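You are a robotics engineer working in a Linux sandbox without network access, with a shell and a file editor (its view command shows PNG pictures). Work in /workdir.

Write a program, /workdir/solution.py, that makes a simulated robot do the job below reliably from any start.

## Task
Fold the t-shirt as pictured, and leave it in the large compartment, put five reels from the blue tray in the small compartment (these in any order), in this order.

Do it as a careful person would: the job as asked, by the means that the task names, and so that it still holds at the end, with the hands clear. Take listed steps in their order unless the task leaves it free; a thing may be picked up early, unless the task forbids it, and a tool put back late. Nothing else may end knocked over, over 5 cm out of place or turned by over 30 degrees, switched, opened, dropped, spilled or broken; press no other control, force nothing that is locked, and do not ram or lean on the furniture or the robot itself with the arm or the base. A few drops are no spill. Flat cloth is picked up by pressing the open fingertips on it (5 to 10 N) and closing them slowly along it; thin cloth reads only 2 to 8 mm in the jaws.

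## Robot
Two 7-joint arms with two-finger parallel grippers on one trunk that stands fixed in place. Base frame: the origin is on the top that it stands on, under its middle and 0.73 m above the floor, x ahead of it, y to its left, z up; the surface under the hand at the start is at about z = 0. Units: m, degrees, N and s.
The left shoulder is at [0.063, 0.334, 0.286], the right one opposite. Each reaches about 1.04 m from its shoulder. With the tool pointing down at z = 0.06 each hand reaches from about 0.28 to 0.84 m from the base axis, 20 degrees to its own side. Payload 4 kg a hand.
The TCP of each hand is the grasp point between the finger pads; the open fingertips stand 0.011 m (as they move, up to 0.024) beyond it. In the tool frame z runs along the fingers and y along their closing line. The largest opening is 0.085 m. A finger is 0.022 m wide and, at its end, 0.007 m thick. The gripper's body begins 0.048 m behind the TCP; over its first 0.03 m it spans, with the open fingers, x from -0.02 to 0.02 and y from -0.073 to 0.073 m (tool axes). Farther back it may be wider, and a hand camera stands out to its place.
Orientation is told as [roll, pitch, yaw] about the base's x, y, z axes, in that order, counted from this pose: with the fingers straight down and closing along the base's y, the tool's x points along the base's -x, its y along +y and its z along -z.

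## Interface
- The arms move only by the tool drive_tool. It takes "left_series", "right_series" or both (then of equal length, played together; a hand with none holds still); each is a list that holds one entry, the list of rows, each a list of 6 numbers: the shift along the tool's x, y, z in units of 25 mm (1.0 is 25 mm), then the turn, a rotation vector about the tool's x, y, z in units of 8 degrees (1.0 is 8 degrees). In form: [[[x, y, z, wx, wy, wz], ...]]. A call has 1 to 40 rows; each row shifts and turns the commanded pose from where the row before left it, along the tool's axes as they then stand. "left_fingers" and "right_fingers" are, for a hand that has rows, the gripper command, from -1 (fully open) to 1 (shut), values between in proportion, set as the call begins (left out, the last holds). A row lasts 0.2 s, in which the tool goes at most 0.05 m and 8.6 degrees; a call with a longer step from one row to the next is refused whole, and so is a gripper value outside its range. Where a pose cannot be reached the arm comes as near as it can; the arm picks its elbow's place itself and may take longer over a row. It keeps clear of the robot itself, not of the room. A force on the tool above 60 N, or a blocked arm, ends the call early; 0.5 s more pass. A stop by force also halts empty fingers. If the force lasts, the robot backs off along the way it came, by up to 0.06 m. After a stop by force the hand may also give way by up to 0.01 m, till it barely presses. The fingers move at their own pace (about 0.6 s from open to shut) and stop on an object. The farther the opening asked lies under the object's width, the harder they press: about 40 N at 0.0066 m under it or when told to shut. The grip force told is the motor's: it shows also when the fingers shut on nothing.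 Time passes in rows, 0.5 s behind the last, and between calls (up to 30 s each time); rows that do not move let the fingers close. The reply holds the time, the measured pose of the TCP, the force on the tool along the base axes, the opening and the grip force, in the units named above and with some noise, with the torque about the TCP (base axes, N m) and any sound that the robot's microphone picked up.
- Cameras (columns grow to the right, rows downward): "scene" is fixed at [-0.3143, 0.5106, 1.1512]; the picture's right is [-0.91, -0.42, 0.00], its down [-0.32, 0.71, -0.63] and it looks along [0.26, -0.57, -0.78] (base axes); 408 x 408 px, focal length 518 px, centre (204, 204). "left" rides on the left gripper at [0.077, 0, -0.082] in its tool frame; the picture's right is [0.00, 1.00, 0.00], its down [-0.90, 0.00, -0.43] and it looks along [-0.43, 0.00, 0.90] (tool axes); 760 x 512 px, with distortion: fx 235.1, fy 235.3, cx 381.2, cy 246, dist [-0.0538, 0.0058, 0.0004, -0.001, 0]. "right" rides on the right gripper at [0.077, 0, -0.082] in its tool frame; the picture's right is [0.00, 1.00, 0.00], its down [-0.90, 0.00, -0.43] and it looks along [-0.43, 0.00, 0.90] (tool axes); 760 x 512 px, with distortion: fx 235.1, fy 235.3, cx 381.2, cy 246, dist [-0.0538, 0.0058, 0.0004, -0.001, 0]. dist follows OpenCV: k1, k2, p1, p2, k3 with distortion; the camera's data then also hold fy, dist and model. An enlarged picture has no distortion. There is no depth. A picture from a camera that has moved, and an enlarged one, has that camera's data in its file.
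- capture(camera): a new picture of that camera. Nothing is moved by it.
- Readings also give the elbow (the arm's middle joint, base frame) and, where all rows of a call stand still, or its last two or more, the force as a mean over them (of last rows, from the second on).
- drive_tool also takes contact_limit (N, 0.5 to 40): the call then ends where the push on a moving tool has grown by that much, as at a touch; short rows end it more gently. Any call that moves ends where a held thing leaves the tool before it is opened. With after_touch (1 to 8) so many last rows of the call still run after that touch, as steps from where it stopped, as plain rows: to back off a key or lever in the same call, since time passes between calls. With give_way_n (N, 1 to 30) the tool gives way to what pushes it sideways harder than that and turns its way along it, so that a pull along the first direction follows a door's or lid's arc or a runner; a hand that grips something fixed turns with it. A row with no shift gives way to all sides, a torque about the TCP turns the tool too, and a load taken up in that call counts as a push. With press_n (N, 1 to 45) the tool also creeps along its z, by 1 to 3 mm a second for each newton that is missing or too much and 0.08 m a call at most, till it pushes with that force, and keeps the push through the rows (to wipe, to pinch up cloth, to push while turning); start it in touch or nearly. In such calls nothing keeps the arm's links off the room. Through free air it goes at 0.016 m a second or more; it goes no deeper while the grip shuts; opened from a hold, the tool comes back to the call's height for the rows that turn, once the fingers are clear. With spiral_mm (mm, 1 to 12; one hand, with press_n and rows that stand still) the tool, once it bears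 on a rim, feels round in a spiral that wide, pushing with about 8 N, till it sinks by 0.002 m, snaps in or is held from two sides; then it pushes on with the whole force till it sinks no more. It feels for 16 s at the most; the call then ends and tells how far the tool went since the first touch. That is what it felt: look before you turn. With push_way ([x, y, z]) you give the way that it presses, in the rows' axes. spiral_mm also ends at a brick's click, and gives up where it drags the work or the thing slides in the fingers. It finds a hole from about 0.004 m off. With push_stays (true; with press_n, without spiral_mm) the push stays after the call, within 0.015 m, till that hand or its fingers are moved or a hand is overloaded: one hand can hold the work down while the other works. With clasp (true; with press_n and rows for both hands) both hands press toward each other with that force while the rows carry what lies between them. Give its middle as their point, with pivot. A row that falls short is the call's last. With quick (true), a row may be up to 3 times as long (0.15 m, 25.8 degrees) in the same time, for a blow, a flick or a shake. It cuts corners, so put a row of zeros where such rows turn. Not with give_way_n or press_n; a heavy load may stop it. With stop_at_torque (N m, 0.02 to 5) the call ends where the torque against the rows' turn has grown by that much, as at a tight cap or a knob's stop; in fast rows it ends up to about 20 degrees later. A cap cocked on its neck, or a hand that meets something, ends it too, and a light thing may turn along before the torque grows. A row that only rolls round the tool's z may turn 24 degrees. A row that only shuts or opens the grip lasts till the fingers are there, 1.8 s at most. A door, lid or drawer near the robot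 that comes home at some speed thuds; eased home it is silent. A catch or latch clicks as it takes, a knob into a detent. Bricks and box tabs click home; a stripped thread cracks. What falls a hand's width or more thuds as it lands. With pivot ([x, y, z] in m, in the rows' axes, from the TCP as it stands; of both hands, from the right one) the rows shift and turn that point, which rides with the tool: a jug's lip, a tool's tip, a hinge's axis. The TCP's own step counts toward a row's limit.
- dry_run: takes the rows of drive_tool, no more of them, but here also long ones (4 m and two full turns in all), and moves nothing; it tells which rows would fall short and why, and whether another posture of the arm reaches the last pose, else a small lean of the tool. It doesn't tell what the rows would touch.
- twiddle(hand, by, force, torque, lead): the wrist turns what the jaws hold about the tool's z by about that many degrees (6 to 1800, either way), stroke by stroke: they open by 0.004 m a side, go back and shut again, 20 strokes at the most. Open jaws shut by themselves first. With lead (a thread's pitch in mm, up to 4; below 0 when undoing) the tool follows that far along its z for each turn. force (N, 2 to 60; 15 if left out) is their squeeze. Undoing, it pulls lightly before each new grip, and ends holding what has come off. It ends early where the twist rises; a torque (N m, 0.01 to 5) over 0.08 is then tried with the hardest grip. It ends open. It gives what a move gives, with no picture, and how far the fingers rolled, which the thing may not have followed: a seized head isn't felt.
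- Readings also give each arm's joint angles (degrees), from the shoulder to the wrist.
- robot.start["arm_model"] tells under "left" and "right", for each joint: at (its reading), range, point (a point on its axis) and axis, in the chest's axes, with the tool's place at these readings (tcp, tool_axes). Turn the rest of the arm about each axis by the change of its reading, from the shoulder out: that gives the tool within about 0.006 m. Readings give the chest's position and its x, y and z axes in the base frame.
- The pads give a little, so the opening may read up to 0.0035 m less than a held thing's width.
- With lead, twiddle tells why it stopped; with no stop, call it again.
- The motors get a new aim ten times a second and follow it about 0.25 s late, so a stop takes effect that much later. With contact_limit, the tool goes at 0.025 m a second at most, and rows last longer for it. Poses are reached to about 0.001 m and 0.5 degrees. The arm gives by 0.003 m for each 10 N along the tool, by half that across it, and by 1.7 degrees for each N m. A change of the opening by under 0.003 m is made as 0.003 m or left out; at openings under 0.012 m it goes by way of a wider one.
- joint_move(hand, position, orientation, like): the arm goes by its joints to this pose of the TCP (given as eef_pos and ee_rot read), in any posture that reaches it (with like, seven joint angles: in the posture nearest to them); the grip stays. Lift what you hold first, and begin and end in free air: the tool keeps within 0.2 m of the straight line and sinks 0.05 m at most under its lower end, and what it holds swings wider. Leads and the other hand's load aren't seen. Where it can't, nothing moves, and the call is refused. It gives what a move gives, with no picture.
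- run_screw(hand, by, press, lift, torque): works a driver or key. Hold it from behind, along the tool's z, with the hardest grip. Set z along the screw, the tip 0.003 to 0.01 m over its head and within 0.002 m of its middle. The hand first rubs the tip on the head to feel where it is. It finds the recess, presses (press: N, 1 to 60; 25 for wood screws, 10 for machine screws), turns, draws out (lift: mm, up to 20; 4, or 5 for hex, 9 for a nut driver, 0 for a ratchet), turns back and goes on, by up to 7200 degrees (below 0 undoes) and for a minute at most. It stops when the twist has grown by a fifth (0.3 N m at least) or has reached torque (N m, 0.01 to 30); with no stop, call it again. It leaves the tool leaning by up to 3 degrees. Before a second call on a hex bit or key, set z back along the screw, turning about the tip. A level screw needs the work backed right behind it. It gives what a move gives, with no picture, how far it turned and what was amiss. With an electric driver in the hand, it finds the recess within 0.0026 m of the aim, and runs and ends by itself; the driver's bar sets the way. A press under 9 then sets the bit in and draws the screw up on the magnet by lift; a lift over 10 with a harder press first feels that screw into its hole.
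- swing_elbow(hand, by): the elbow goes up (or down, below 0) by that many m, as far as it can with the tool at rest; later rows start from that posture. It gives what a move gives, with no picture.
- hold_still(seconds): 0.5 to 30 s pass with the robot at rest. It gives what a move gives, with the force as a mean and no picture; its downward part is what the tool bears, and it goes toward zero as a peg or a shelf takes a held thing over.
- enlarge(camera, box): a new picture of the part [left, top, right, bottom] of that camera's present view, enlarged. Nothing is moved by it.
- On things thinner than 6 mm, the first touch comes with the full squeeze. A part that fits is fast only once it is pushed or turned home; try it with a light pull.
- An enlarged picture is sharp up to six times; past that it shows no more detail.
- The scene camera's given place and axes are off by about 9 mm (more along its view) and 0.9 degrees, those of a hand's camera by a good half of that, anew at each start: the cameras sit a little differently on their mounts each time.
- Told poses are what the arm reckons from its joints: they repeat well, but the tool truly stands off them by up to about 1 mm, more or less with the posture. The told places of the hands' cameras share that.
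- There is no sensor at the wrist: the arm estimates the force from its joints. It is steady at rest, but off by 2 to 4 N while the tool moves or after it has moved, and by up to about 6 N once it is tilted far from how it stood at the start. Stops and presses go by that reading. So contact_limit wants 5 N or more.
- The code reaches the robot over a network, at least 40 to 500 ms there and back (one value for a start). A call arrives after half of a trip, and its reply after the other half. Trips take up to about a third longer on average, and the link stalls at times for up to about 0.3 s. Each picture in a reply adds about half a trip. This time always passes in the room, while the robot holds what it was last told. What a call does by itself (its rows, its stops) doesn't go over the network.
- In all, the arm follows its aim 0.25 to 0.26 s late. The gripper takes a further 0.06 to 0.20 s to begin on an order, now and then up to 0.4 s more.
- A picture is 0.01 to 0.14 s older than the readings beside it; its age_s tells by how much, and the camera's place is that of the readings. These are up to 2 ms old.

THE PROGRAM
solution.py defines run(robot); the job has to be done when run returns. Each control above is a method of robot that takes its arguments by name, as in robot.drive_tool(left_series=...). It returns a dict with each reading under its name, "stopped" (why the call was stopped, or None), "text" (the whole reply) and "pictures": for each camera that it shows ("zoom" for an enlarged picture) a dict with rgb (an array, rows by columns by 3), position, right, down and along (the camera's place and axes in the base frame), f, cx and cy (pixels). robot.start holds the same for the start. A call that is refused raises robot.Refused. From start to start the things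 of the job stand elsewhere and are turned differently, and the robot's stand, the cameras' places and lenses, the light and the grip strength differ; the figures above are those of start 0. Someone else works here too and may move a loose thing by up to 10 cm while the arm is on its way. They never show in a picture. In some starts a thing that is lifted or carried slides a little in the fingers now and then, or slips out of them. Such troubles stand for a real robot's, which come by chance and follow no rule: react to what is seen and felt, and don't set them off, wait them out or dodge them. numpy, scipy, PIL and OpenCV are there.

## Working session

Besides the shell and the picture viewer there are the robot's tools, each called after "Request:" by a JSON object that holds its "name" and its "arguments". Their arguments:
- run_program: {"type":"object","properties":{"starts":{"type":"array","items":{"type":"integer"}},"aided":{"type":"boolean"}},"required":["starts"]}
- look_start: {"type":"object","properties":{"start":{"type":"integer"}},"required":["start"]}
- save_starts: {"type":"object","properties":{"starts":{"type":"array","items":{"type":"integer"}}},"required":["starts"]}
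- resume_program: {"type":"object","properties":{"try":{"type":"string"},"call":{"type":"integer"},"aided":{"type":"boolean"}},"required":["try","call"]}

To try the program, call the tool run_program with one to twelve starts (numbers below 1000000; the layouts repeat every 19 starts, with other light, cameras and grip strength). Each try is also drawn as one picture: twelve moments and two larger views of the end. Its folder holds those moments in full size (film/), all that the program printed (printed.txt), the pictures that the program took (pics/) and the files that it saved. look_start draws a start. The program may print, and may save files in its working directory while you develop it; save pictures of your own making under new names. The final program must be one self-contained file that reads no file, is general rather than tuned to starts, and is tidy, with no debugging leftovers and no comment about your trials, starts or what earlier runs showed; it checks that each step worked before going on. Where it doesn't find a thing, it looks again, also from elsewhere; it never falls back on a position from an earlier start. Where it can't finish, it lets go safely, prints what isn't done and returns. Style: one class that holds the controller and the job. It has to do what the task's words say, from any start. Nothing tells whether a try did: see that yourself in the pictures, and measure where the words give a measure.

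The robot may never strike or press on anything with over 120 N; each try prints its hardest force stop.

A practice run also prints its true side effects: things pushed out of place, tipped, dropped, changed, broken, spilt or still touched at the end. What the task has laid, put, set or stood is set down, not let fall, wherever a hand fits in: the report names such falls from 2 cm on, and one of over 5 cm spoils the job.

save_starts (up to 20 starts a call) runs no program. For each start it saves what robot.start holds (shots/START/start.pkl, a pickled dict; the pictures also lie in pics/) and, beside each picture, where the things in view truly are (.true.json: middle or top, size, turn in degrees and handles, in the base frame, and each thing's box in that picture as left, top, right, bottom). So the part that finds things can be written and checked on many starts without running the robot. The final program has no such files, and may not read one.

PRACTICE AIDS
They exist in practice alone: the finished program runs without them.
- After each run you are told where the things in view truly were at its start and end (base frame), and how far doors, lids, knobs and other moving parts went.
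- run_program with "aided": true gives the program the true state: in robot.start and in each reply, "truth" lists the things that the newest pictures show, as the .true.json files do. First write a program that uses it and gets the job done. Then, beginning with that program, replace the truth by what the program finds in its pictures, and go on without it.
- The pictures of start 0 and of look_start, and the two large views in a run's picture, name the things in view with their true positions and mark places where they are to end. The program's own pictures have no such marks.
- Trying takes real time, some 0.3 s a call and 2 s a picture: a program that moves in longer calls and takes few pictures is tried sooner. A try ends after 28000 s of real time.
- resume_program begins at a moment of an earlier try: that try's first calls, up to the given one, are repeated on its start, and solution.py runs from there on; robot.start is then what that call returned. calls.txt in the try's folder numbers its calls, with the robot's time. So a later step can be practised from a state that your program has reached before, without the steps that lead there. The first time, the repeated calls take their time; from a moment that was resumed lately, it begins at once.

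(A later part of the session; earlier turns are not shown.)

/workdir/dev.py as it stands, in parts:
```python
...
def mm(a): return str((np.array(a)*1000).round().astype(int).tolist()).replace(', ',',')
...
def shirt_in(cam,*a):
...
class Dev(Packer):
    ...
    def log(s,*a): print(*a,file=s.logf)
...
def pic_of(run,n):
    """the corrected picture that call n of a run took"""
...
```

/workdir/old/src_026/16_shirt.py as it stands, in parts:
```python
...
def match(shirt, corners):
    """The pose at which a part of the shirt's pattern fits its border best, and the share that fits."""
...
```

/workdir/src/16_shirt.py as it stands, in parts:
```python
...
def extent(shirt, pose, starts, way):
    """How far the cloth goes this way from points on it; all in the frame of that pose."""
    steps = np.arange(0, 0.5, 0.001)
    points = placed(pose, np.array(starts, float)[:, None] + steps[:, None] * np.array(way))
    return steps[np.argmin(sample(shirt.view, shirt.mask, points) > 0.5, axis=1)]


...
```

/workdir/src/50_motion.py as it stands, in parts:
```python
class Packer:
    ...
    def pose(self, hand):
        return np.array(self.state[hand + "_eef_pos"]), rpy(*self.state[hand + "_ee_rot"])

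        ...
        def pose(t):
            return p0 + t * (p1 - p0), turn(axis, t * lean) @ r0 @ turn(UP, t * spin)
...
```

```bash
cd /workdir && cat > t_hf.py <<'E'
import sys,re,glob
from dev import *
np.set_printoptions(linewidth=200,suppress=True)
for pat in sys.argv[1].split(','):
  A=[];B=[]
  for R in sorted(glob.glob('/workdir/runs/'+pat)):
    L=open(R+'/log.txt').read().split('\n'); on=0; S=None
    for i,l in enumerate(L):
        if l.startswith('   S top'):
            m=re.match(r'   S top (\S+) own (\S+) neck (\S+)',l); S=np.array(eval(m[2])+[eval(m[3])])/1000
            if on: o=own(p,S[:,:2])*1000; rows.append([*o[0],*o[1],*o[4],(o[0,1]+o[1,1])/2])
        m=re.match(r'>+ fold_hem @\S+ \S+ pose(\S+)',l)
        if m: on=1; p=np.array(eval(m[1])); o=own(p,S[:,:2])*1000; rows=[[*o[0],*o[1],*o[4],(o[0,1]+o[1,1])/2]]; E=None
        m=re.match(r'   shirt s(\d+)',l)
        if on and m and E is None:
            sh=shirt_in(pic_of(R.split('/')[-1],int(m[1])),0.008); xs=(0.3,0.32,0.34,0.36)
            E=[extent(sh,p,[(x,0) for x in xs],(0,s))*1000 for s in(1,-1)]
        m=re.match(r'<+ fold_hem pose(\S+)',l)
        if m:
            on=0; A.append(np.array(rows)[[0,-5,-4,-3,-1]] if len(rows)>=6 else np.array(rows)[[0,1,2,3,-1]]); q=np.array(eval(m[1])); print(R[-8:],len(rows),'L',E[0],'R',E[1],'neck',A[-1][:,5].round(),'hem',A[-1][:,6].round(),'frame',mm(own(p,q[:2])),round(q[2]-p[2],1))
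  A=np.array(A); print(pat); print(A.mean(0).round(1)); print(A.std(0).round(1))
E
python t_hf.py '032_*,028_*'
```

```text
start100 8 L [17. 29. 40. 52.] R [86. 86. 87. 87.] neck [-11. -16. -16. -17. -17.] hem [-2. -1. -2. -4. -1.] frame [204,6] -3.1
start101 8 L [52. 65. 78. 75.] R [85. 86. 86. 87.] neck [ 4. -2. -2. -2. -3.] hem [ 3.  4.  4. -9. -9.] frame [199,5] -2.0
_start82 7 L [55. 70. 78. 75.] R [79. 80. 79. 79.] neck [8. 4. 2. 1. 1.] hem [ -6.  -4.  -6. -10.  -7.] frame [205,14] -4.1
_start91 7 L [21. 33. 44. 56.] R [84. 85. 86. 87.] neck [-3. -6. -6. -7. -6.] hem [ 1.  2.  5. -0.  8.] frame [208,2] 0.2
_start92 6 L [52. 66. 79. 80.] R [83. 83. 82. 82.] neck [ 3.  2.  1.  0. -1.] hem [ 3.  1.  2. -0.  1.] frame [205,8] -2.8
_start93 8 L [58. 73. 81. 80.] R [86. 86. 84. 83.] neck [-2. -7. -7. -6. -6.] hem [-1. -2. -1.  2.  9.] frame [211,-5] 1.2
_start94 7 L [35. 46. 59. 72.] R [75. 79. 81. 82.] neck [-0. -1. -4. -5. -5.] hem [-2. -7. -8. -1.  1.] frame [200,14] -4.1
_start95 7 L [45. 58. 72. 81.] R [74. 77. 80. 83.] neck [-4.  0. -2. -2. -2.] hem [-3. -3. -2. -6. -3.] frame [204,14] -3.1
_start96 8 L [39. 53. 66. 76.] R [85. 86. 87. 88.] neck [ 5. -2. -2. -3. -3.] hem [-1.  6.  6.  8. 17.] frame [199,14] -4.2
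_start97 8 L [31. 43. 56. 69.] R [82. 82. 81. 79.] neck [-3. -2. -2. -2. -2.] hem [ -1.  -6.  -6. -15. -12.] frame [208,6] -1.8
_start98 7 L [40. 53. 66. 76.] R [79. 79. 82. 83.] neck [ -6.  -9. -11. -10. -10.] hem [ 1.  2.  6.  4. 12.] frame [205,2] 0.3
_start99 7 L [64. 79. 88. 85.] R [86. 85. 85. 87.] neck [0. 4. 0. 0. 0.] hem [ -4. -11.  -7. -10. -10.] frame [205,8] -3.7
032_*
[[  1.5 -22.8   6.7  20.9 423.7  -0.8  -0.9]
 [ 68.2 -27.9  64.6  24.9 404.6  -3.1  -1.5]
 [158.6 -25.7 153.8  24.  393.7  -4.   -0.8]
 [386.5 -33.8 394.8  27.  397.   -4.4  -3.4]
 [418.6 -22.6 417.8  23.6 396.6  -4.5   0.5]]
[[ 3.1  7.6  5.1  6.8  2.3  5.1  2.6]
 [83.8  6.5 80.7  8.  10.   5.4  4.8]
 [12.   7.2 10.3  7.6  2.2  4.9  5.2]
 [12.6 10.   7.7  7.2  2.6  4.8  6.3]
 [ 8.8 10.9  9.6  9.8  2.6  4.6  8.9]]
_start67 8 L [26. 40. 55. 70.] R [88. 87. 86. 84.] neck [-0. -3. -3. -0. -1.] hem [ 7.  6.  8. 15. 23.] frame [208,-11] 4.6
_start68 7 L [41. 53. 69. 83.] R [78. 78. 77. 76.] neck [-3.  2.  2.  2.  2.] hem [ 5.  7. 11.  5.  9.] frame [211,3] 0.2
_start68 7 L [42. 56. 71. 86.] R [91. 93. 94. 94.] neck [-3. -8. -8. -6. -6.] hem [ 7.  2.  8. 12. 17.] frame [211,1] -1.1
_start69 7 L [31. 48. 62. 76.] R [85. 87. 88. 87.] neck [ 9.  6.  9. 10. 11.] hem [3. 3. 4. 2. 4.] frame [210,-11] 4.4
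_start69 9 L [31. 46. 62. 75.] R [82. 81. 81. 81.] neck [-4. -3. -2. -2. -2.] hem [ 1.  3.  7.  8. 16.] frame [210,-1] 3.1
_start70 7 L [45. 61. 77. 85.] R [86. 86. 85. 82.] neck [-1. -2. -1.  0.  0.] hem [ 2.  3.  7. 10.  8.] frame [212,-8] 2.8
_start71 8 L [28. 41. 54. 70.] R [86. 86. 85. 83.] neck [-14. -17. -17. -18. -18.] hem [ 3. -1. -1.  3.  8.] frame [211,-3] 2.0
_start72 7 L [32. 47. 61. 77.] R [84. 83. 83. 82.] neck [4. 3. 6. 6. 6.] hem [3. 2. 5. 4. 6.] frame [209,-1] 1.4
_start73 6 L [31. 45. 59. 74.] R [78. 78. 77. 75.] neck [7. 8. 9. 7. 7.] hem [-1. -2.  2. -4. -5.] frame [212,4] -0.6
_start73 7 L [32. 46. 61. 76.] R [84. 86. 86. 87.] neck [-2. -4. -4. -3. -4.] hem [-2. -5. -2. -4.  7.] frame [208,1] 0.4
_start74 7 L [21. 30. 44. 56.] R [86. 84. 85. 86.] neck [-12. -15. -15. -13. -13.] hem [11.  9. 12. 10. 13.] frame [208,-2] 1.2
_start74 8 L [23. 33. 46. 59.] R [88. 89. 92. 92.] neck [7. 4. 3. 3. 3.] hem [ 7. 12.  5. 12. -1.] frame [208,5] -3.8
_start75 8 L [31. 45. 59. 74.] R [89. 90. 89. 90.] neck [ -3.  -9.  -9. -10. -10.] hem [-1. -1. -1. -2.  5.] frame [208,-1] 0.2
_start76 8 L [26. 41. 55. 69.] R [87. 87. 84. 83.] neck [13.  6.  6.  7.  7.] hem [ 2.  0.  0. -4. -1.] frame [206,-3] 0.2
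_start77 8 L [42. 55. 71. 86.] R [91. 92. 92. 90.] neck [2. 0. 0. 2. 1.] hem [0. 3. 4. 3. 5.] frame [207,-4] 0.7
_start78 7 L [41. 54. 70. 83.] R [87. 87. 87. 86.] neck [7. 3. 3. 3. 3.] hem [-0.  4.  4.  7.  9.] frame [210,-2] 0.6
028_*
[[  1.8 -21.7   6.1  27.7 421.2   0.6   3. ]
 [ 76.5 -25.5  75.3  31.4 411.5  -1.7   3. ]
 [198.5 -23.5 204.2  32.5 410.8  -1.3   4.5]
 [380.7 -30.1 396.9  39.7 412.9  -0.8   4.8]
 [421.3 -20.3 409.4  35.7 412.8  -0.9   7.7]]
[[ 3.5  5.   2.9  6.1  2.1  6.9  3.6]
 [88.2  5.6 88.9  7.6  3.   7.2  4.1]
 [68.2  7.1 74.8  8.9  3.2  7.6  4. ]
 [12.4  6.6  9.6  8.6  2.5  7.5  5.9]
 [ 3.9  8.6  9.3 10.   2.7  7.6  7. ]]
```

```bash
cd /workdir; ls; wc -l src/*; cat src/00_head.py; cat src/16_shirt.py
```

```text
__pycache__
after.py
chain.py
data.py
dev.py
exp1.py
exp10.py
exp11.py
exp12.py
exp13.py
exp14.py
exp15.py
exp16.py
exp17.py
exp18.py
exp19.py
exp2.py
exp20.py
exp21.py
exp22.py
exp23.py
exp24.py
exp3.py
exp4.py
exp5.py
exp6.py
exp7.py
exp8.py
exp9.py
fake.py
first.py
folds.py
kin.py
lays.py
lib.py
mkdata.py
mont.py
old
packs.py
pics
runs
shots
show.sh
solution.py
src
start0
summ.py
t2.py
t_a.py
t_cal.py
t_ctl.py
t_ext.py
t_fake1.py
t_fake2.py
t_fake3.py
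t_fake4.py
t_fake5.py
t_find.py
t_flap.py
t_fw.py
t_gap.py
t_h.py
t_hang.py
t_heap.py
t_heap2.py
t_hem.py
t_hf.py
t_jm.py
t_lf.py
t_lf2.py
t_lf3.py
t_pinch.py
t_pol.py
t_pol2.py
t_print.py
t_rect.py
t_rel.py
t_rope.py
t_shirt.py
t_skew.py
t_st.py
t_states.py
t_tips.py
t_tuck.py
t_turn.py
t_wr.py
t_x.py
w
  162 src/00_head.py
   66 src/10_view.py
   42 src/12_mount.py
  104 src/14_find.py
  175 src/16_shirt.py
  161 src/50_motion.py
   88 src/55_posture.py
   85 src/60_look.py
  105 src/65_rigid.py
  210 src/70_spread.py
  199 src/75_fold.py
  132 src/80_reels.py
   56 src/90_job.py
 1585 total
"""Spread and fold a t-shirt, lay it in the kit tray, then move five reels into the tray."""
from contextlib import suppress
from itertools import combinations
from types import SimpleNamespace

import cv2
import numpy as np
from scipy import ndimage
from scipy.optimize import least_squares
from scipy.spatial import cKDTree
from scipy.spatial.transform import Rotation

HANDS = ("left", "right")
SIDE = {"left": 1.0, "right": -1.0}
DOWN = np.diag([-1.0, 1.0, -1.0])   # tool axes with the fingers straight down
UP = np.array([0.0, 0.0, 1.0])
UPPER_ARM, FOREARM = 0.421, 0.314
WRIST = 0.31                        # from the wrist joint to the TCP
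OPEN = 0.085                        # largest opening of the jaws
WALL = 0.65                         # x of the wall behind the bench
TIPS = 0.0243                       # from the TCP to the closed fingertips
MIDDLE = -0.15                      # y of the strip of bench on which both hands work
PANEL_HALF, PANEL_LEAN = 0.21, 30.0  # half the leaflet's width, and how far it leans back
TRAY = (0.1775, 0.1175, 0.022)      # the kit tray: half its length, half its width, its height
FLOOR = 0.004                       # height of the trays' floors
LARGE, SMALL = 0.039, -0.137        # middles of the compartments along the kit tray
REEL, REEL_TOP = 0.033, 0.026       # a reel's width, and the height of its top in a tray
CARRY = 0.038                       # how high a reel is lifted on its way
HAND_OVER = np.array([0.448, -0.54, 0.0])   # where the leaflet goes from one hand to the other
PARKED = np.array([0.448, -0.97, 0.0])      # and where it waits
PATIENCE = 1700                     # no new attempt on the shirt begins after so many seconds


class Failed(Exception):
    """A step did not work out."""


# ---------------------------------------------------------------- geometry

def unit(v):
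    v = np.asarray(v, float)
    return v / max(np.linalg.norm(v), 1e-12)


def at(xy, z):
    return np.array([xy[0], xy[1], z], float)


def heading(degrees):
    return np.array([np.cos(np.radians(degrees)), np.sin(np.radians(degrees))])


def bearing(v):
    return float(np.degrees(np.arctan2(v[1], v[0])))


def left_of(v):
    return np.array([-v[1], v[0]], float)


def turn(axis, degrees):
    """Rotation matrix about a unit axis."""
    x, y, z = axis
    k = np.array([[0, -z, y], [z, 0, -x], [-y, x, 0]])
    a = np.radians(degrees)
    return np.eye(3) + np.sin(a) * k + (1 - np.cos(a)) * k @ k


def placed(pose, points):
    """Points (flat or with height) of a thing's own frame in the base frame, for its pose (x, y, turn)."""
    points = np.asarray(points, float)
    size = points.shape[-1]
    return points @ turn(UP, pose[2])[:size, :size].T + at(pose, 0)[:size]


def own(pose, points):
    """Flat points of the base frame in a thing's own frame."""
    return (np.asarray(points, float) - pose[:2]) @ turn(UP, pose[2])[:2, :2]


def rpy(roll=0.0, pitch=0.0, yaw=0.0):
    return Rotation.from_euler("xyz", [roll, pitch, yaw], degrees=True).as_matrix() @ DOWN


def tool(along, closing):
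    """Tool axes from the way the fingers point and their closing line."""
    z = unit(along)
    y = np.asarray(closing, float)
    y = unit(y - z * (y @ z))
    return np.column_stack([np.cross(y, z), y, z])


def rotvec(matrix):
    return Rotation.from_matrix(matrix).as_rotvec()


def tip_length(gap):
    """How far the fingertips stand beyond the TCP at this opening."""
    return float(np.interp(gap, [0.0, 0.02, 0.043, 0.06, 0.075, OPEN],
                           [0.0243, 0.0238, 0.0217, 0.0187, 0.0148, 0.011]))


def wall_room(tcp, rot):
    """Room (m) left between the wall and the gripper with its camera."""
    parts = [([0.077, 0, -0.082], 0.04), ([0, 0.05, -0.06], 0.028), ([0, -0.05, -0.06], 0.028),
             ([0, 0, -WRIST], 0.055)]
    return min(WALL - (tcp + rot @ centre)[0] - radius for centre, radius in parts)


def flip_if(rot, wrong):
    """The same grip with the camera on the other side, if it is on the wrong one."""
    return rot @ turn(UP, 180) if wrong else rot


def with_tips_at(xy, z, rot):
    """The pose that has the closed fingertips at this place."""
    return at(xy, z) - TIPS * rot[:, 2], rot


def raised(pose, by):
    return pose[0] + by * UP, pose[1]


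def together(steps):
    """The paths of the hands from a list of steps, each of which has a pose for every hand."""
    return {hand: [step[hand] for step in steps] for hand in steps[0]}


def project(cam, points):
    """Pixels of points given in the base frame."""
    d = np.asarray(points, float) - cam["position"]
    depth = np.maximum(d @ cam["along"], 1e-4)
    x, y = d @ cam["right"] / depth, d @ cam["down"] / depth
    if cam.get("dist") is not None:
        k1, k2, p1, p2, k3 = cam["dist"]
        r2 = np.minimum(x * x + y * y, 9.0)
        g = 1 + r2 * (k1 + r2 * (k2 + r2 * k3))
        x, y = (x * g + 2 * p1 * x * y + p2 * (r2 + 2 * x * x),
                y * g + p1 * (r2 + 2 * y * y) + 2 * p2 * x * y)
    return np.stack([cam["cx"] + cam["f"] * x, cam["cy"] + cam.get("fy", cam["f"]) * y], -1)


def rays(cam, pixels):
    """Lines of sight of pixels, in the base frame."""
    pixels = np.asarray(pixels, float)
    x0 = (pixels[..., 0] - cam["cx"]) / cam["f"]
    y0 = (pixels[..., 1] - cam["cy"]) / cam.get("fy", cam["f"])
    x, y = x0, y0
    if cam.get("dist") is not None:
        k1, k2, p1, p2, k3 = cam["dist"]
        for _ in range(10):
            r2 = x * x + y * y
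            g = 1 + r2 * (k1 + r2 * (k2 + r2 * k3))
            x, y = ((x0 - 2 * p1 * x * y - p2 * (r2 + 2 * x * x)) / g,
                    (y0 - p1 * (r2 + 2 * y * y) - 2 * p2 * x * y) / g)
    return x[..., None] * cam["right"] + y[..., None] * cam["down"] + cam["along"]


def on_plane(cam, pixels, z=0.0):
    d = rays(cam, pixels)
    return cam["position"] + d * ((z - cam["position"][2]) / d[..., 2])[..., None]


# ---------------------------------------------------------------- seeing the shirt
# The shirt's own frame begins in the middle of its hem; x runs to the collar, y to the left.

HEM_HALF, LENGTH = 0.16, 0.435
SLEEVE_TIP = (0.32, 0.247)
LEFT_HALF = [(0.0, HEM_HALF), (0.257, HEM_HALF), (0.25, 0.213), SLEEVE_TIP, (0.39, 0.137), (0.422, 0.064),
             (LENGTH, 0.052), (0.42, 0.02)]
RIGHT_HALF = [(x, -y) for x, y in LEFT_HALF[::-1]]
WHOLE = LEFT_HALF + RIGHT_HALF + LEFT_HALF[:1]
PRINT_AREA = 0.003                  # of the pale print on its front
PACKET = (0.22, 0.18)               # its length and width when folded
SKEW = 3.5                          # by so many degrees the side folds shear it; the hem fold evens that out
NARROW = 0.168                      # the width to fold it to; it spreads when it is turned over


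def shirt_in(cam, z=0.003):
    """The shirt in a picture: its region, its border with the outward normals, and its print."""
    view = top_view(cam, (0.0, WALL, -0.75, 0.42), z)
    red, blue = np.moveaxis(view.tint, -1, 0)
    pink = view.seen & (red > 0.06) & (red < 0.75) & (blue + 0.4 * red > 0.36) & (blue > 0.6 * red + 0.05)
    pink = largest(opened(pink, 3))
    if pink.sum() < 2000:
        return None
    light, weight = (cv2.blur(pink * image, (81, 81)) for image in (view.light, np.float32(1)))
    pale = (red < -0.04) & (red > -0.28) & (blue > 0.1) & (view.light * weight > 1.15 * light + 0.1)
    mask = ndimage.binary_fill_holes(largest(closed(pink | pale & closed(pink, 30), 2)))
    cells = max(cv2.findContours(mask.astype(np.uint8), cv2.RETR_EXTERNAL, cv2.CHAIN_APPROX_NONE)[0], key=len)[:, 0]
    border = view.xy[cells[:, 1], cells[:, 0]]
    step = np.roll(border, -6, axis=0) - np.roll(border, 6, axis=0)
    normals = np.c_[step[:, 1], -step[:, 0]] / np.maximum(np.linalg.norm(step, axis=1, keepdims=True), 1e-9)
    clear = sample(view, view.seen, border + 0.004 * normals) > 0.5
    return SimpleNamespace(view=view, mask=mask, border=border[clear][::2], normals=normals[clear][::2],
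                           middle=view.xy[mask].mean(0), area=mask.sum() * view.res ** 2, pale=opened(pale, 2))


def chain(corners):
    """Points every 5 mm along a clockwise chain of corners, with their outward normals."""
    points, normals = [], []
    for a, b in zip(np.array(corners[:-1]), np.array(corners[1:])):
        count = max(int(np.linalg.norm(b - a) / 0.005), 1)
        points += [a + (b - a) * (k + 0.5) / count for k in range(count)]
        normals += [left_of(unit(b - a))] * count
    return np.array(points), np.array(normals)


def settle(shirt, corners, pose):
    """Draw a part of the shirt's pattern onto its border. Returns the pose and the share that fits."""
    points, normals = chain(corners)
    tree = cKDTree(np.c_[shirt.border, 0.015 * shirt.normals])
    for reach in (0.025, 0.018, 0.014, 0.011, 0.01):
        here, outward = placed(pose, points), placed((0, 0, pose[2]), normals)
        distance, index = tree.query(np.c_[here, 0.015 * outward])
        near = distance < reach
        if near.sum() < 10:
            return pose, 0.0
        lever = here - pose[:2]
        rows = np.c_[outward, np.radians(lever[:, 0] * outward[:, 1] - lever[:, 1] * outward[:, 0])][near]
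        gaps = np.sum((shirt.border[index] - here) * outward, 1)[near]
        pose = pose + np.linalg.solve(rows.T @ rows + np.diag([0.1, 0.1, 1e-7]), rows.T @ gaps)
    return pose, near.mean()


def corners_of(shirt):
    """The sharp corners of the shirt's border, and the share of cloth around each."""
    around = disc(0.035 / shirt.view.res)
    shares = sample(shirt.view, cv2.filter2D(shirt.mask.astype(np.float32), -1, around / around.sum()), shirt.border)
    found = []
    for k in np.argsort(shares)[:max(np.sum(shares < 0.4), 1)]:
        if all(np.linalg.norm(shirt.border[k] - shirt.border[j]) > 0.05 for j in found):
            found.append(k)
    return shirt.border[found], shares[found]


def edge_between(shirt, a, b):
    """The way from the line between two corners into the cloth, and how far that way the border lies along it."""
    inward = left_of(unit(b - a))
    inward *= np.sign(inward @ (shirt.middle - a))
    steps = np.arange(-0.03, 0.1, 0.001)
    points = a + np.linspace(0.1, 0.9, 40)[:, None, None] * (b - a) + steps[:, None] * inward
    return inward, steps[np.argmax(sample(shirt.view, shirt.mask, points) > 0.5, axis=1)]


def free_hem(shirt):
    """The shirt's pose, if a straight edge as long as its hem faces the robot."""
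    edges = []
    for a, b in combinations(corners_of(shirt)[0], 2):
        inward, depths = edge_between(shirt, a, b)
        odd = abs(np.linalg.norm(b - a) - 2 * HEM_HALF + 0.01)
        if odd < 0.026 and -0.023 < depths.min() and depths.max() < 0.014 and abs(bearing(inward)) < 72:
            edges.append((odd + np.ptp(depths) + 0.0002 * abs(bearing(inward)), np.r_[(a + b) / 2, bearing(inward)]))
    return min(edges, key=lambda edge: edge[0])[1] if edges and shirt.area > 0.05 else None


def outermost(shirt, degrees):
    return shirt.border[np.argmax(shirt.border @ heading(degrees))]


def free_tip(shirt):
    """A sharp corner on the shirt's near side."""
    corners, shares = corners_of(shirt)
    return corners[np.argmin(shares + 0.7 * corners[:, 0] + (corners[:, 0] > 0.5))]


def free_sleeves(shirt):
    """The tips of both sleeves, left and right, if the shirt lies as it falls from a sleeve and a hem corner."""
    tip = free_tip(shirt)
    hem, sleeve = sorted([outermost(shirt, 60), outermost(shirt, -60)], key=lambda corner: np.linalg.norm(corner - tip))
    if (np.linalg.norm(sleeve - tip) > 0.405 and 0.24 < np.linalg.norm(hem - tip) < 0.365
            and edge_between(shirt, tip, hem)[1].max() > 0.027):
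        return sorted([tip, sleeve], key=lambda corner: -corner[1])
    return None


def tip_near(shirt, guess, way, radius):
    """The point of the border within this radius that lies farthest this way."""
    near = shirt.border[np.linalg.norm(shirt.border - guess, axis=1) < radius]
    if not len(near):
        raise Failed("a corner of the shirt is not where it should be")
    return near[np.argmax(near @ way)]


def bite(shirt, tip, depth=0.017):
    """The point this deep in the cloth from one of its tips."""
    cloth = shirt.view.xy[shirt.mask]
    return tip + depth * unit(cloth[np.linalg.norm(cloth - tip, axis=1) < 0.04].mean(0) - tip)


def flaps(depth, res):
    """How much cloth stands out from the bulk of a heap around each place, given the depth inside its border."""
    radius = min(0.06, 0.8 * depth.max())
    out = np.maximum(ndimage.distance_transform_edt(depth < radius) * res - radius, 0) * (depth > 0)
    return ndimage.gaussian_filter(out, 0.02 / res)


def print_share(shirt, pose, start, end):
    """How much of the print shows on the shirt's middle line, from start to end."""
    x, y = own(pose, shirt.view.xy[shirt.pale]).T
    return np.sum((x > start) & (x < end) & (np.abs(y) < 0.06)) * shirt.view.res ** 2 / PRINT_AREA


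def extent(shirt, pose, starts, way):
    """How far the cloth goes this way from points on it; all in the frame of that pose."""
    steps = np.arange(0, 0.5, 0.001)
    points = placed(pose, np.array(starts, float)[:, None] + steps[:, None] * np.array(way))
    return steps[np.argmin(sample(shirt.view, shirt.mask, points) > 0.5, axis=1)]


def lies_flat(shirt, pose):
    """Whether the shirt lies spread out at this pose, with room to fold it. Its cuffs may be tucked under."""
    pattern = np.array(WHOLE, np.float32)
    beyond = max(-cv2.pointPolygonTest(pattern, point, True) for point in own(pose, shirt.border).tolist())
    sleeves = min(extent(shirt, pose, [(0.31, 0.0)], (0, s))[0] for s in (1, -1))
    return (beyond < 0.02 and sleeves > 0.17
            and 0.14 < pose[0] < 0.185 and abs(pose[1] - MIDDLE) < 0.03 and abs(pose[2]) < 7)


def oblong(shirt, pose, length):
    """Measure a folded shirt that lies about at this pose and is about this long.

    Returns its pose (the middle of its near end), its widths from near to far, and where
    it begins and ends along lines from its right side to its left.
    """
    along, across = np.linspace(0.02, length - 0.03, 9), np.linspace(-0.068, 0.068, 9)
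    for _ in range(3):
        left, right = (extent(shirt, pose, np.c_[along, 0 * along], (0, s)) for s in (1, -1))
        slope, shift = least_squares(lambda k: k[0] * along + k[1] - (left - right) / 2, [0.0, 0.0],
                                     loss="soft_l1", f_scale=0.002).x
        pose = np.r_[placed(pose, (0, shift)), pose[2] + np.degrees(np.arctan(slope))]
        near, far = (length / 2 + s * extent(shirt, pose, np.c_[0 * across + length / 2, across], (s, 0))
                     for s in (-1, 1))
        start = np.median(near)
        pose = np.r_[placed(pose, (start, 0)), pose[2]]
    return SimpleNamespace(pose=pose, widths=left + right, near=near - start, far=far - start)
```

```bash
cd /workdir; cat src/75_fold.py; cat src/90_job.py
```

```text
    # ------------------------------------------------------------ folding

    def swing(self, ends, rise):
        """Swing the fingertips over to these places, as a flap swings about its fold."""
        paths = {}
        for hand, end in ends.items():
            start, rot = at(self.tips(hand), 0.004), self.pose(hand)[1]
            height = rise * np.linalg.norm(end - start) / 2
            points = [start + (end - start) * (1 - np.cos(a)) / 2 + height * np.sin(a) * UP
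                      for a in np.linspace(0, np.pi, 9)[1:]]
            paths[hand] = [point - TIPS * rot[:, 2] for point in points]
        self.move(paths, 0.12)
        self.check_hold(ends)

    def fold_side(self, pose, side, other_edge):
        """Fold one side in with its sleeve. other_edge tells how far out the other side ends.

        A first swing at the armhole draws a tucked cuff out from under. The sleeve is then
        taken by its tip, and the side is laid out flat again and folded in one piece.
        """
        near, far = HANDS[::-1] if side > 0 else HANDS
        ahead, inward = heading(pose[2]), -side * heading(pose[2] + 90)
        extra = float(np.clip(NARROW / 2 - other_edge, -0.012, 0.008)) if side > 0 else 0.0

        def spot(x, out, z=0.0):
            return at(placed(pose, (x, side * out)), z)
        self.rest()
        lean = (-0.28 if side < 0 else -0.15, 0.0)
        self.pinch({near: self.fingers_at(near, spot(0.018, 0.152), 0.0, ahead, lean, level=True),
                    far: self.fingers_at(far, spot(0.325, 0.114), 0.0, ahead, level=True)}, 0.028)
        self.swing({near: spot(0.018, 0.055, 0.016), far: spot(0.325, 0.004, 0.018 + 0.008 * (side > 0))}, 0.8)
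        self.release([far], 0.004 * inward, (0.02, 0.024))
        self.move({far: [self.fingers_at(far, spot(0.29, 0.05), 0.19, ahead)]}, gaps={far: 0.06})
        shirt = shirt_in(self.picture(far), 0.006)
        if shirt is None:
            raise Failed("the sleeve is out of sight")
        x, out = own(pose, tip_near(shirt, spot(0.315, 0.115)[:2], -inward, 0.05)) * (1, side)
        edge = np.mean(extent(shirt, pose, [(along, 0.0) for along in (0.215, 0.225, 0.235)], (0, -side)))
        crease = (HEM_HALF + NARROW / 2 if side < 0 else NARROW) - edge
        reach = out + 0.113
        self.pinch({far: self.fingers_at(far, spot(x - 0.006, out - 0.008), 0.0, ahead, level=True)}, 0.028)
        self.swing({near: spot(0.018, 0.14, 0.012), far: spot(x - 0.006, reach - 0.003, 0.012)}, 0.7)
        self.swing({near: spot(0.018 - 0.004 * (side > 0), 0.042 + 2 * extra, 0.014),
                    far: spot(x - 0.006, 2 * crease - reach + 0.024, 0.018 + 0.005 * (side > 0))}, 0.85)
        self.release(HANDS, 0.018 * inward, (0.02, 0.024))

    def fold_sides(self, pose):
        """Fold both sides and sleeves in. Returns the measures of the strip."""
        self.fold_side(pose, -1, HEM_HALF)
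        shirt = self.see_shirt()
        pose, share = settle(shirt, [(0.0, -0.07)] + LEFT_HALF[:2], pose)
        folded = extent(shirt, pose, [(x, 0.0) for x in np.linspace(0.03, 0.39, 7)], (0, -1))
        if share < 0.8 or np.abs(folded - NARROW / 2).max() > 0.021:
            raise Failed("the first side did not fold straight")
        self.fold_side(pose, 1, np.mean(folded[:4]))
        strip = oblong(self.see_shirt(0.008), pose, LENGTH - 0.01)
        if np.abs(strip.widths - NARROW).max() > 0.02 or abs(strip.far.max() - LENGTH) > 0.02:
            raise Failed("the sides did not fold straight")
        return strip

    @staticmethod
    def abreast(pose, x, z, leans, tilt=0.0):
        """Both hands side by side over the folded shirt, closing along it, their cameras outside.

        leans tell how far each wrist leans to the left, tilt how far the fingers point ahead.
        """
        ahead, left = at(heading(pose[2]), 0), at(heading(pose[2] + 90), 0)
        poses = {}
        for (hand, s), lean in zip(SIDE.items(), leans):
            rot = turn(left, -tilt) @ tool(turn(ahead, -lean) @ -UP, ahead)
            poses[hand] = with_tips_at(placed(pose, (x, s * 0.067)), z, flip_if(rot, s * rot[:, 0] @ left < 0))
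        return poses

    def fold_hem(self, strip):
        """Fold the hem up to the collar. Returns the measures of the packet.

        The hem is laid a little beyond it, as the grip that turns the packet over draws it back.
        """
        pose = strip.pose

        def hands_at(x, z, leans=(23, 24), tilt=0.0):
            return self.abreast(np.r_[placed(pose, (x, 0.0)), pose[2] - SKEW], 0.0, z, leans, tilt)
        grips = hands_at(0.008, 0.0)
        self.rest()
        self.set_upright("right", *raised(grips["right"], 0.11), 35)
        self.pinch(grips, 0.034)
        self.carry([hands_at(0.015, 0.04), hands_at(0.055, 0.175), hands_at(0.1, 0.19), hands_at(0.15, 0.19)])
        shirt = shirt_in(self.picture("right"), 0.006)
        if shirt is None:
            raise Failed("the collar is out of sight")
        neck = 0.28 + extent(shirt, pose, [(0.28, -y) for y in np.linspace(0.04, 0.064, 7)], (1, 0)).max()
        if not LENGTH - 0.1 < neck < LENGTH + 0.01:
            raise Failed("the strip has moved away")
        end = min(neck - 0.015, 0.575 - pose[0])
        self.carry([hands_at(end - 0.115, 0.168, (18, 12), 5), hands_at(end - 0.052, 0.113, (14, 2), 12),
                    hands_at(end, 0.02, (11, -7), 18)], 0.18)
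        room = min(wall_room(*self.pose(hand)) for hand in HANDS)
        self.release(HANDS, np.clip(0.9 * room - 0.004, 0.0, 0.028) * heading(pose[2]), (0.022, 0.045))
        return self.measure_packet(pose[2])

    def measure_packet(self, degrees, z=0.014):
        """Measure the folded shirt, which points about this way."""
        shirt = self.see_shirt(z)
        packet = oblong(shirt, np.r_[shirt.middle - heading(degrees) * PACKET[0] / 2, degrees], PACKET[0])
        packet.shirt = shirt
        return packet

    @staticmethod
    def flaws(packet, slack=0.0):
        """What keeps a folded shirt from being the leaflet's neat rectangle."""
        points = own(packet.pose, packet.shirt.border)
        size = np.array([np.median(packet.far), np.median(packet.widths)])
        outside = np.abs(points - (size[0] / 2, 0.0)) - size / 2
        found = []
        if np.abs(size - PACKET).max() > 0.017 + slack or np.abs(np.ptp(points, axis=0) - PACKET).max() > 0.017 + slack:
            found.append("it is not true to size")
        if outside[:, 1].max() > 0.01 + slack or outside[:, 0].max() > 0.02 + slack:
            found.append("something sticks out")
        return found

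    def large(self):
        """The pose of the large compartment."""
        tray = self.place["kit tray"]
        return np.r_[placed(tray, (LARGE, 0.0)), tray[2]]

    def turn_into_tray(self, packet):
        """Lift the packet by its fold, and lay it the other way up in the large compartment."""
        right_edge = packet.shirt.border[:, 1].min()
        self.rest()
        self.slide_tray(np.array([0.305, right_edge - 0.012 - TRAY[1], 0.0]))
        pose, leans = self.measure_packet(packet.pose[2]).pose, (11, -11)
        self.rest()
        self.travel(self.abreast(pose, 0.015, 0.05, leans, 15), dict.fromkeys(HANDS, 0.045), 0.12)
        self.move(together([self.abreast(pose, 0.017, 0.007, leans, 15)]), 0.05)
        self.drive(together([self.abreast(pose, 0.024, 0.005, leans, 15)]), 0.02, gaps=dict.fromkeys(HANDS, 0))
        self.check_hold(HANDS)
        self.carry([self.abreast(pose, x, z, leans, tilt) for x, z, tilt in
                    ((0.04, 0.08, 10), (0.08, 0.17, 0), (0.1, 0.245, 0))])
        self.carry([self.abreast(self.large(), -0.12, 0.245, leans)], 0.15)
        if not self.confirm(KIT_TRAY, "right"):
            self.spot(KIT_TRAY, [self.picture(hand) for hand in HANDS])
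        large = self.large()
        self.carry([self.abreast(large, -0.12, 0.245, leans)], 0.15, rest=1)
        self.carry([self.abreast(large, x, z, leans, tilt) for x, z, tilt in
                    ((-0.12, 0.19, 0), (-0.062, 0.158, 0), (0.015, 0.091, -4), (0.068, 0.02, -7))], 0.15)
        self.release(HANDS, 0.026 * heading(large[2]), (0.025, 0.04))

    def pack_shirt(self):
        """Spread, fold and stow the shirt, beginning anew while the result is not neat.

        Returns what is still amiss with it.
        """
        fresh = True
        while True:
            pose, fresh = self.spread(fresh), False
            last = self.state["time"] > PATIENCE - 380
            try:
                packet = self.fold_hem(self.fold_sides(pose))
                if self.flaws(packet, 0.02 if last else 0.004):
                    raise Failed("the packet is not neat: " + ", ".join(self.flaws(packet)))
                self.turn_into_tray(packet)
                self.rest()
                self.slide_tray(np.array([0.37, MIDDLE - 0.005, 0.0]))
                flaws = self.inspect()
                if not flaws or last:
                    return flaws
                raise Failed("the shirt in the tray is not neat: " + ", ".join(flaws))
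            except Failed as trouble:
                self.recover(trouble)
                self.clear_middle()

    def inspect(self):
        """Look at the shirt in the large compartment. Returns what is amiss."""
        packet = self.measure_packet(self.large()[2], 0.02)
        flaws = self.flaws(packet)
        if print_share(packet.shirt, packet.pose, 0.05, 0.2) < 0.6:
            flaws.append("its print is not on top")
        if np.any(np.abs(own(self.large(), packet.shirt.border)) > (0.137, 0.116)):
            flaws.append("it lies over the compartment's wall")
        return flaws

    def clear_middle(self):
        """Make room to spread the shirt again: take it out of the kit tray, and put that back."""
        if self.place["kit tray"][1] < -0.5:
            return
        shirt = self.see_shirt()
        if np.any(np.all(np.abs(own(self.place["kit tray"], shirt.border)) < np.add(TRAY[:2], 0.02), axis=1)):
            for _ in range(4):
                try:
                    hand = self.first_hold(shirt, outermost(shirt, 150))
                    self.draw_out(hand)
                    self.lay_down([hand])
                    break
                except Failed as trouble:
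                    self.recover(trouble)
                    shirt = self.see_shirt()
        self.rest()
        self.slide_tray(self.home["kit tray"])

    # ------------------------------------------------------------ the job

    def let_go(self):
        """Set down what the hands hold where they are, and lift them off."""
        for hand in HANDS:
            if self.holds(hand):
                position = self.pose(hand)[0]
                if position[2] > 0.12:
                    self.drive({hand: [at(position, 0.12)]}, 0.1)
                self.drive({hand: [at(position, TIPS + 0.004)]}, contact_limit=8)
        self.jaws({hand: min(self.gap(hand) + 0.02, OPEN) for hand in HANDS})
        for hand in HANDS:
            self.lift_off(hand)

    def attempt(self, what, step):
        """Run a step. If it fails, let go, tell what is not done, and return False."""
        try:
            step()
            return True
        except Failed as trouble:
            print(f"Not done: {what} ({trouble}).")
            try:
                self.let_go()
            except Failed:
                print("The hands could not be lifted off.")
            return False

    def stow_shirt(self):
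        flaws = self.pack_shirt()
        if flaws:
            print("Not done: the shirt is in the tray, but " + ", and ".join(flaws) + ".")

    def stow_reels(self):
        count = self.pack_reels()
        if count < 5:
            raise Failed(f"only {count} of them are there")

    def return_tray(self):
        self.rest()
        self.slide_tray(self.home["kit tray"])

    def work(self):
        if not (self.attempt("finding the things", self.survey)
                and self.attempt("moving the leaflet aside", self.park_leaflet)
                and self.attempt("folding the shirt into the large compartment", self.stow_shirt)
                and self.attempt("putting five reels into the small compartment", self.stow_reels)):
            print("The job is not finished.")
        if "kit tray" in self.home:
            self.attempt("putting the kit tray back", self.return_tray)
        if "leaflet" in self.home:
            self.attempt("putting the leaflet back", self.return_leaflet)
        self.attempt("taking the hands away", self.rest)


def run(robot):
    Packer(robot).work()
```

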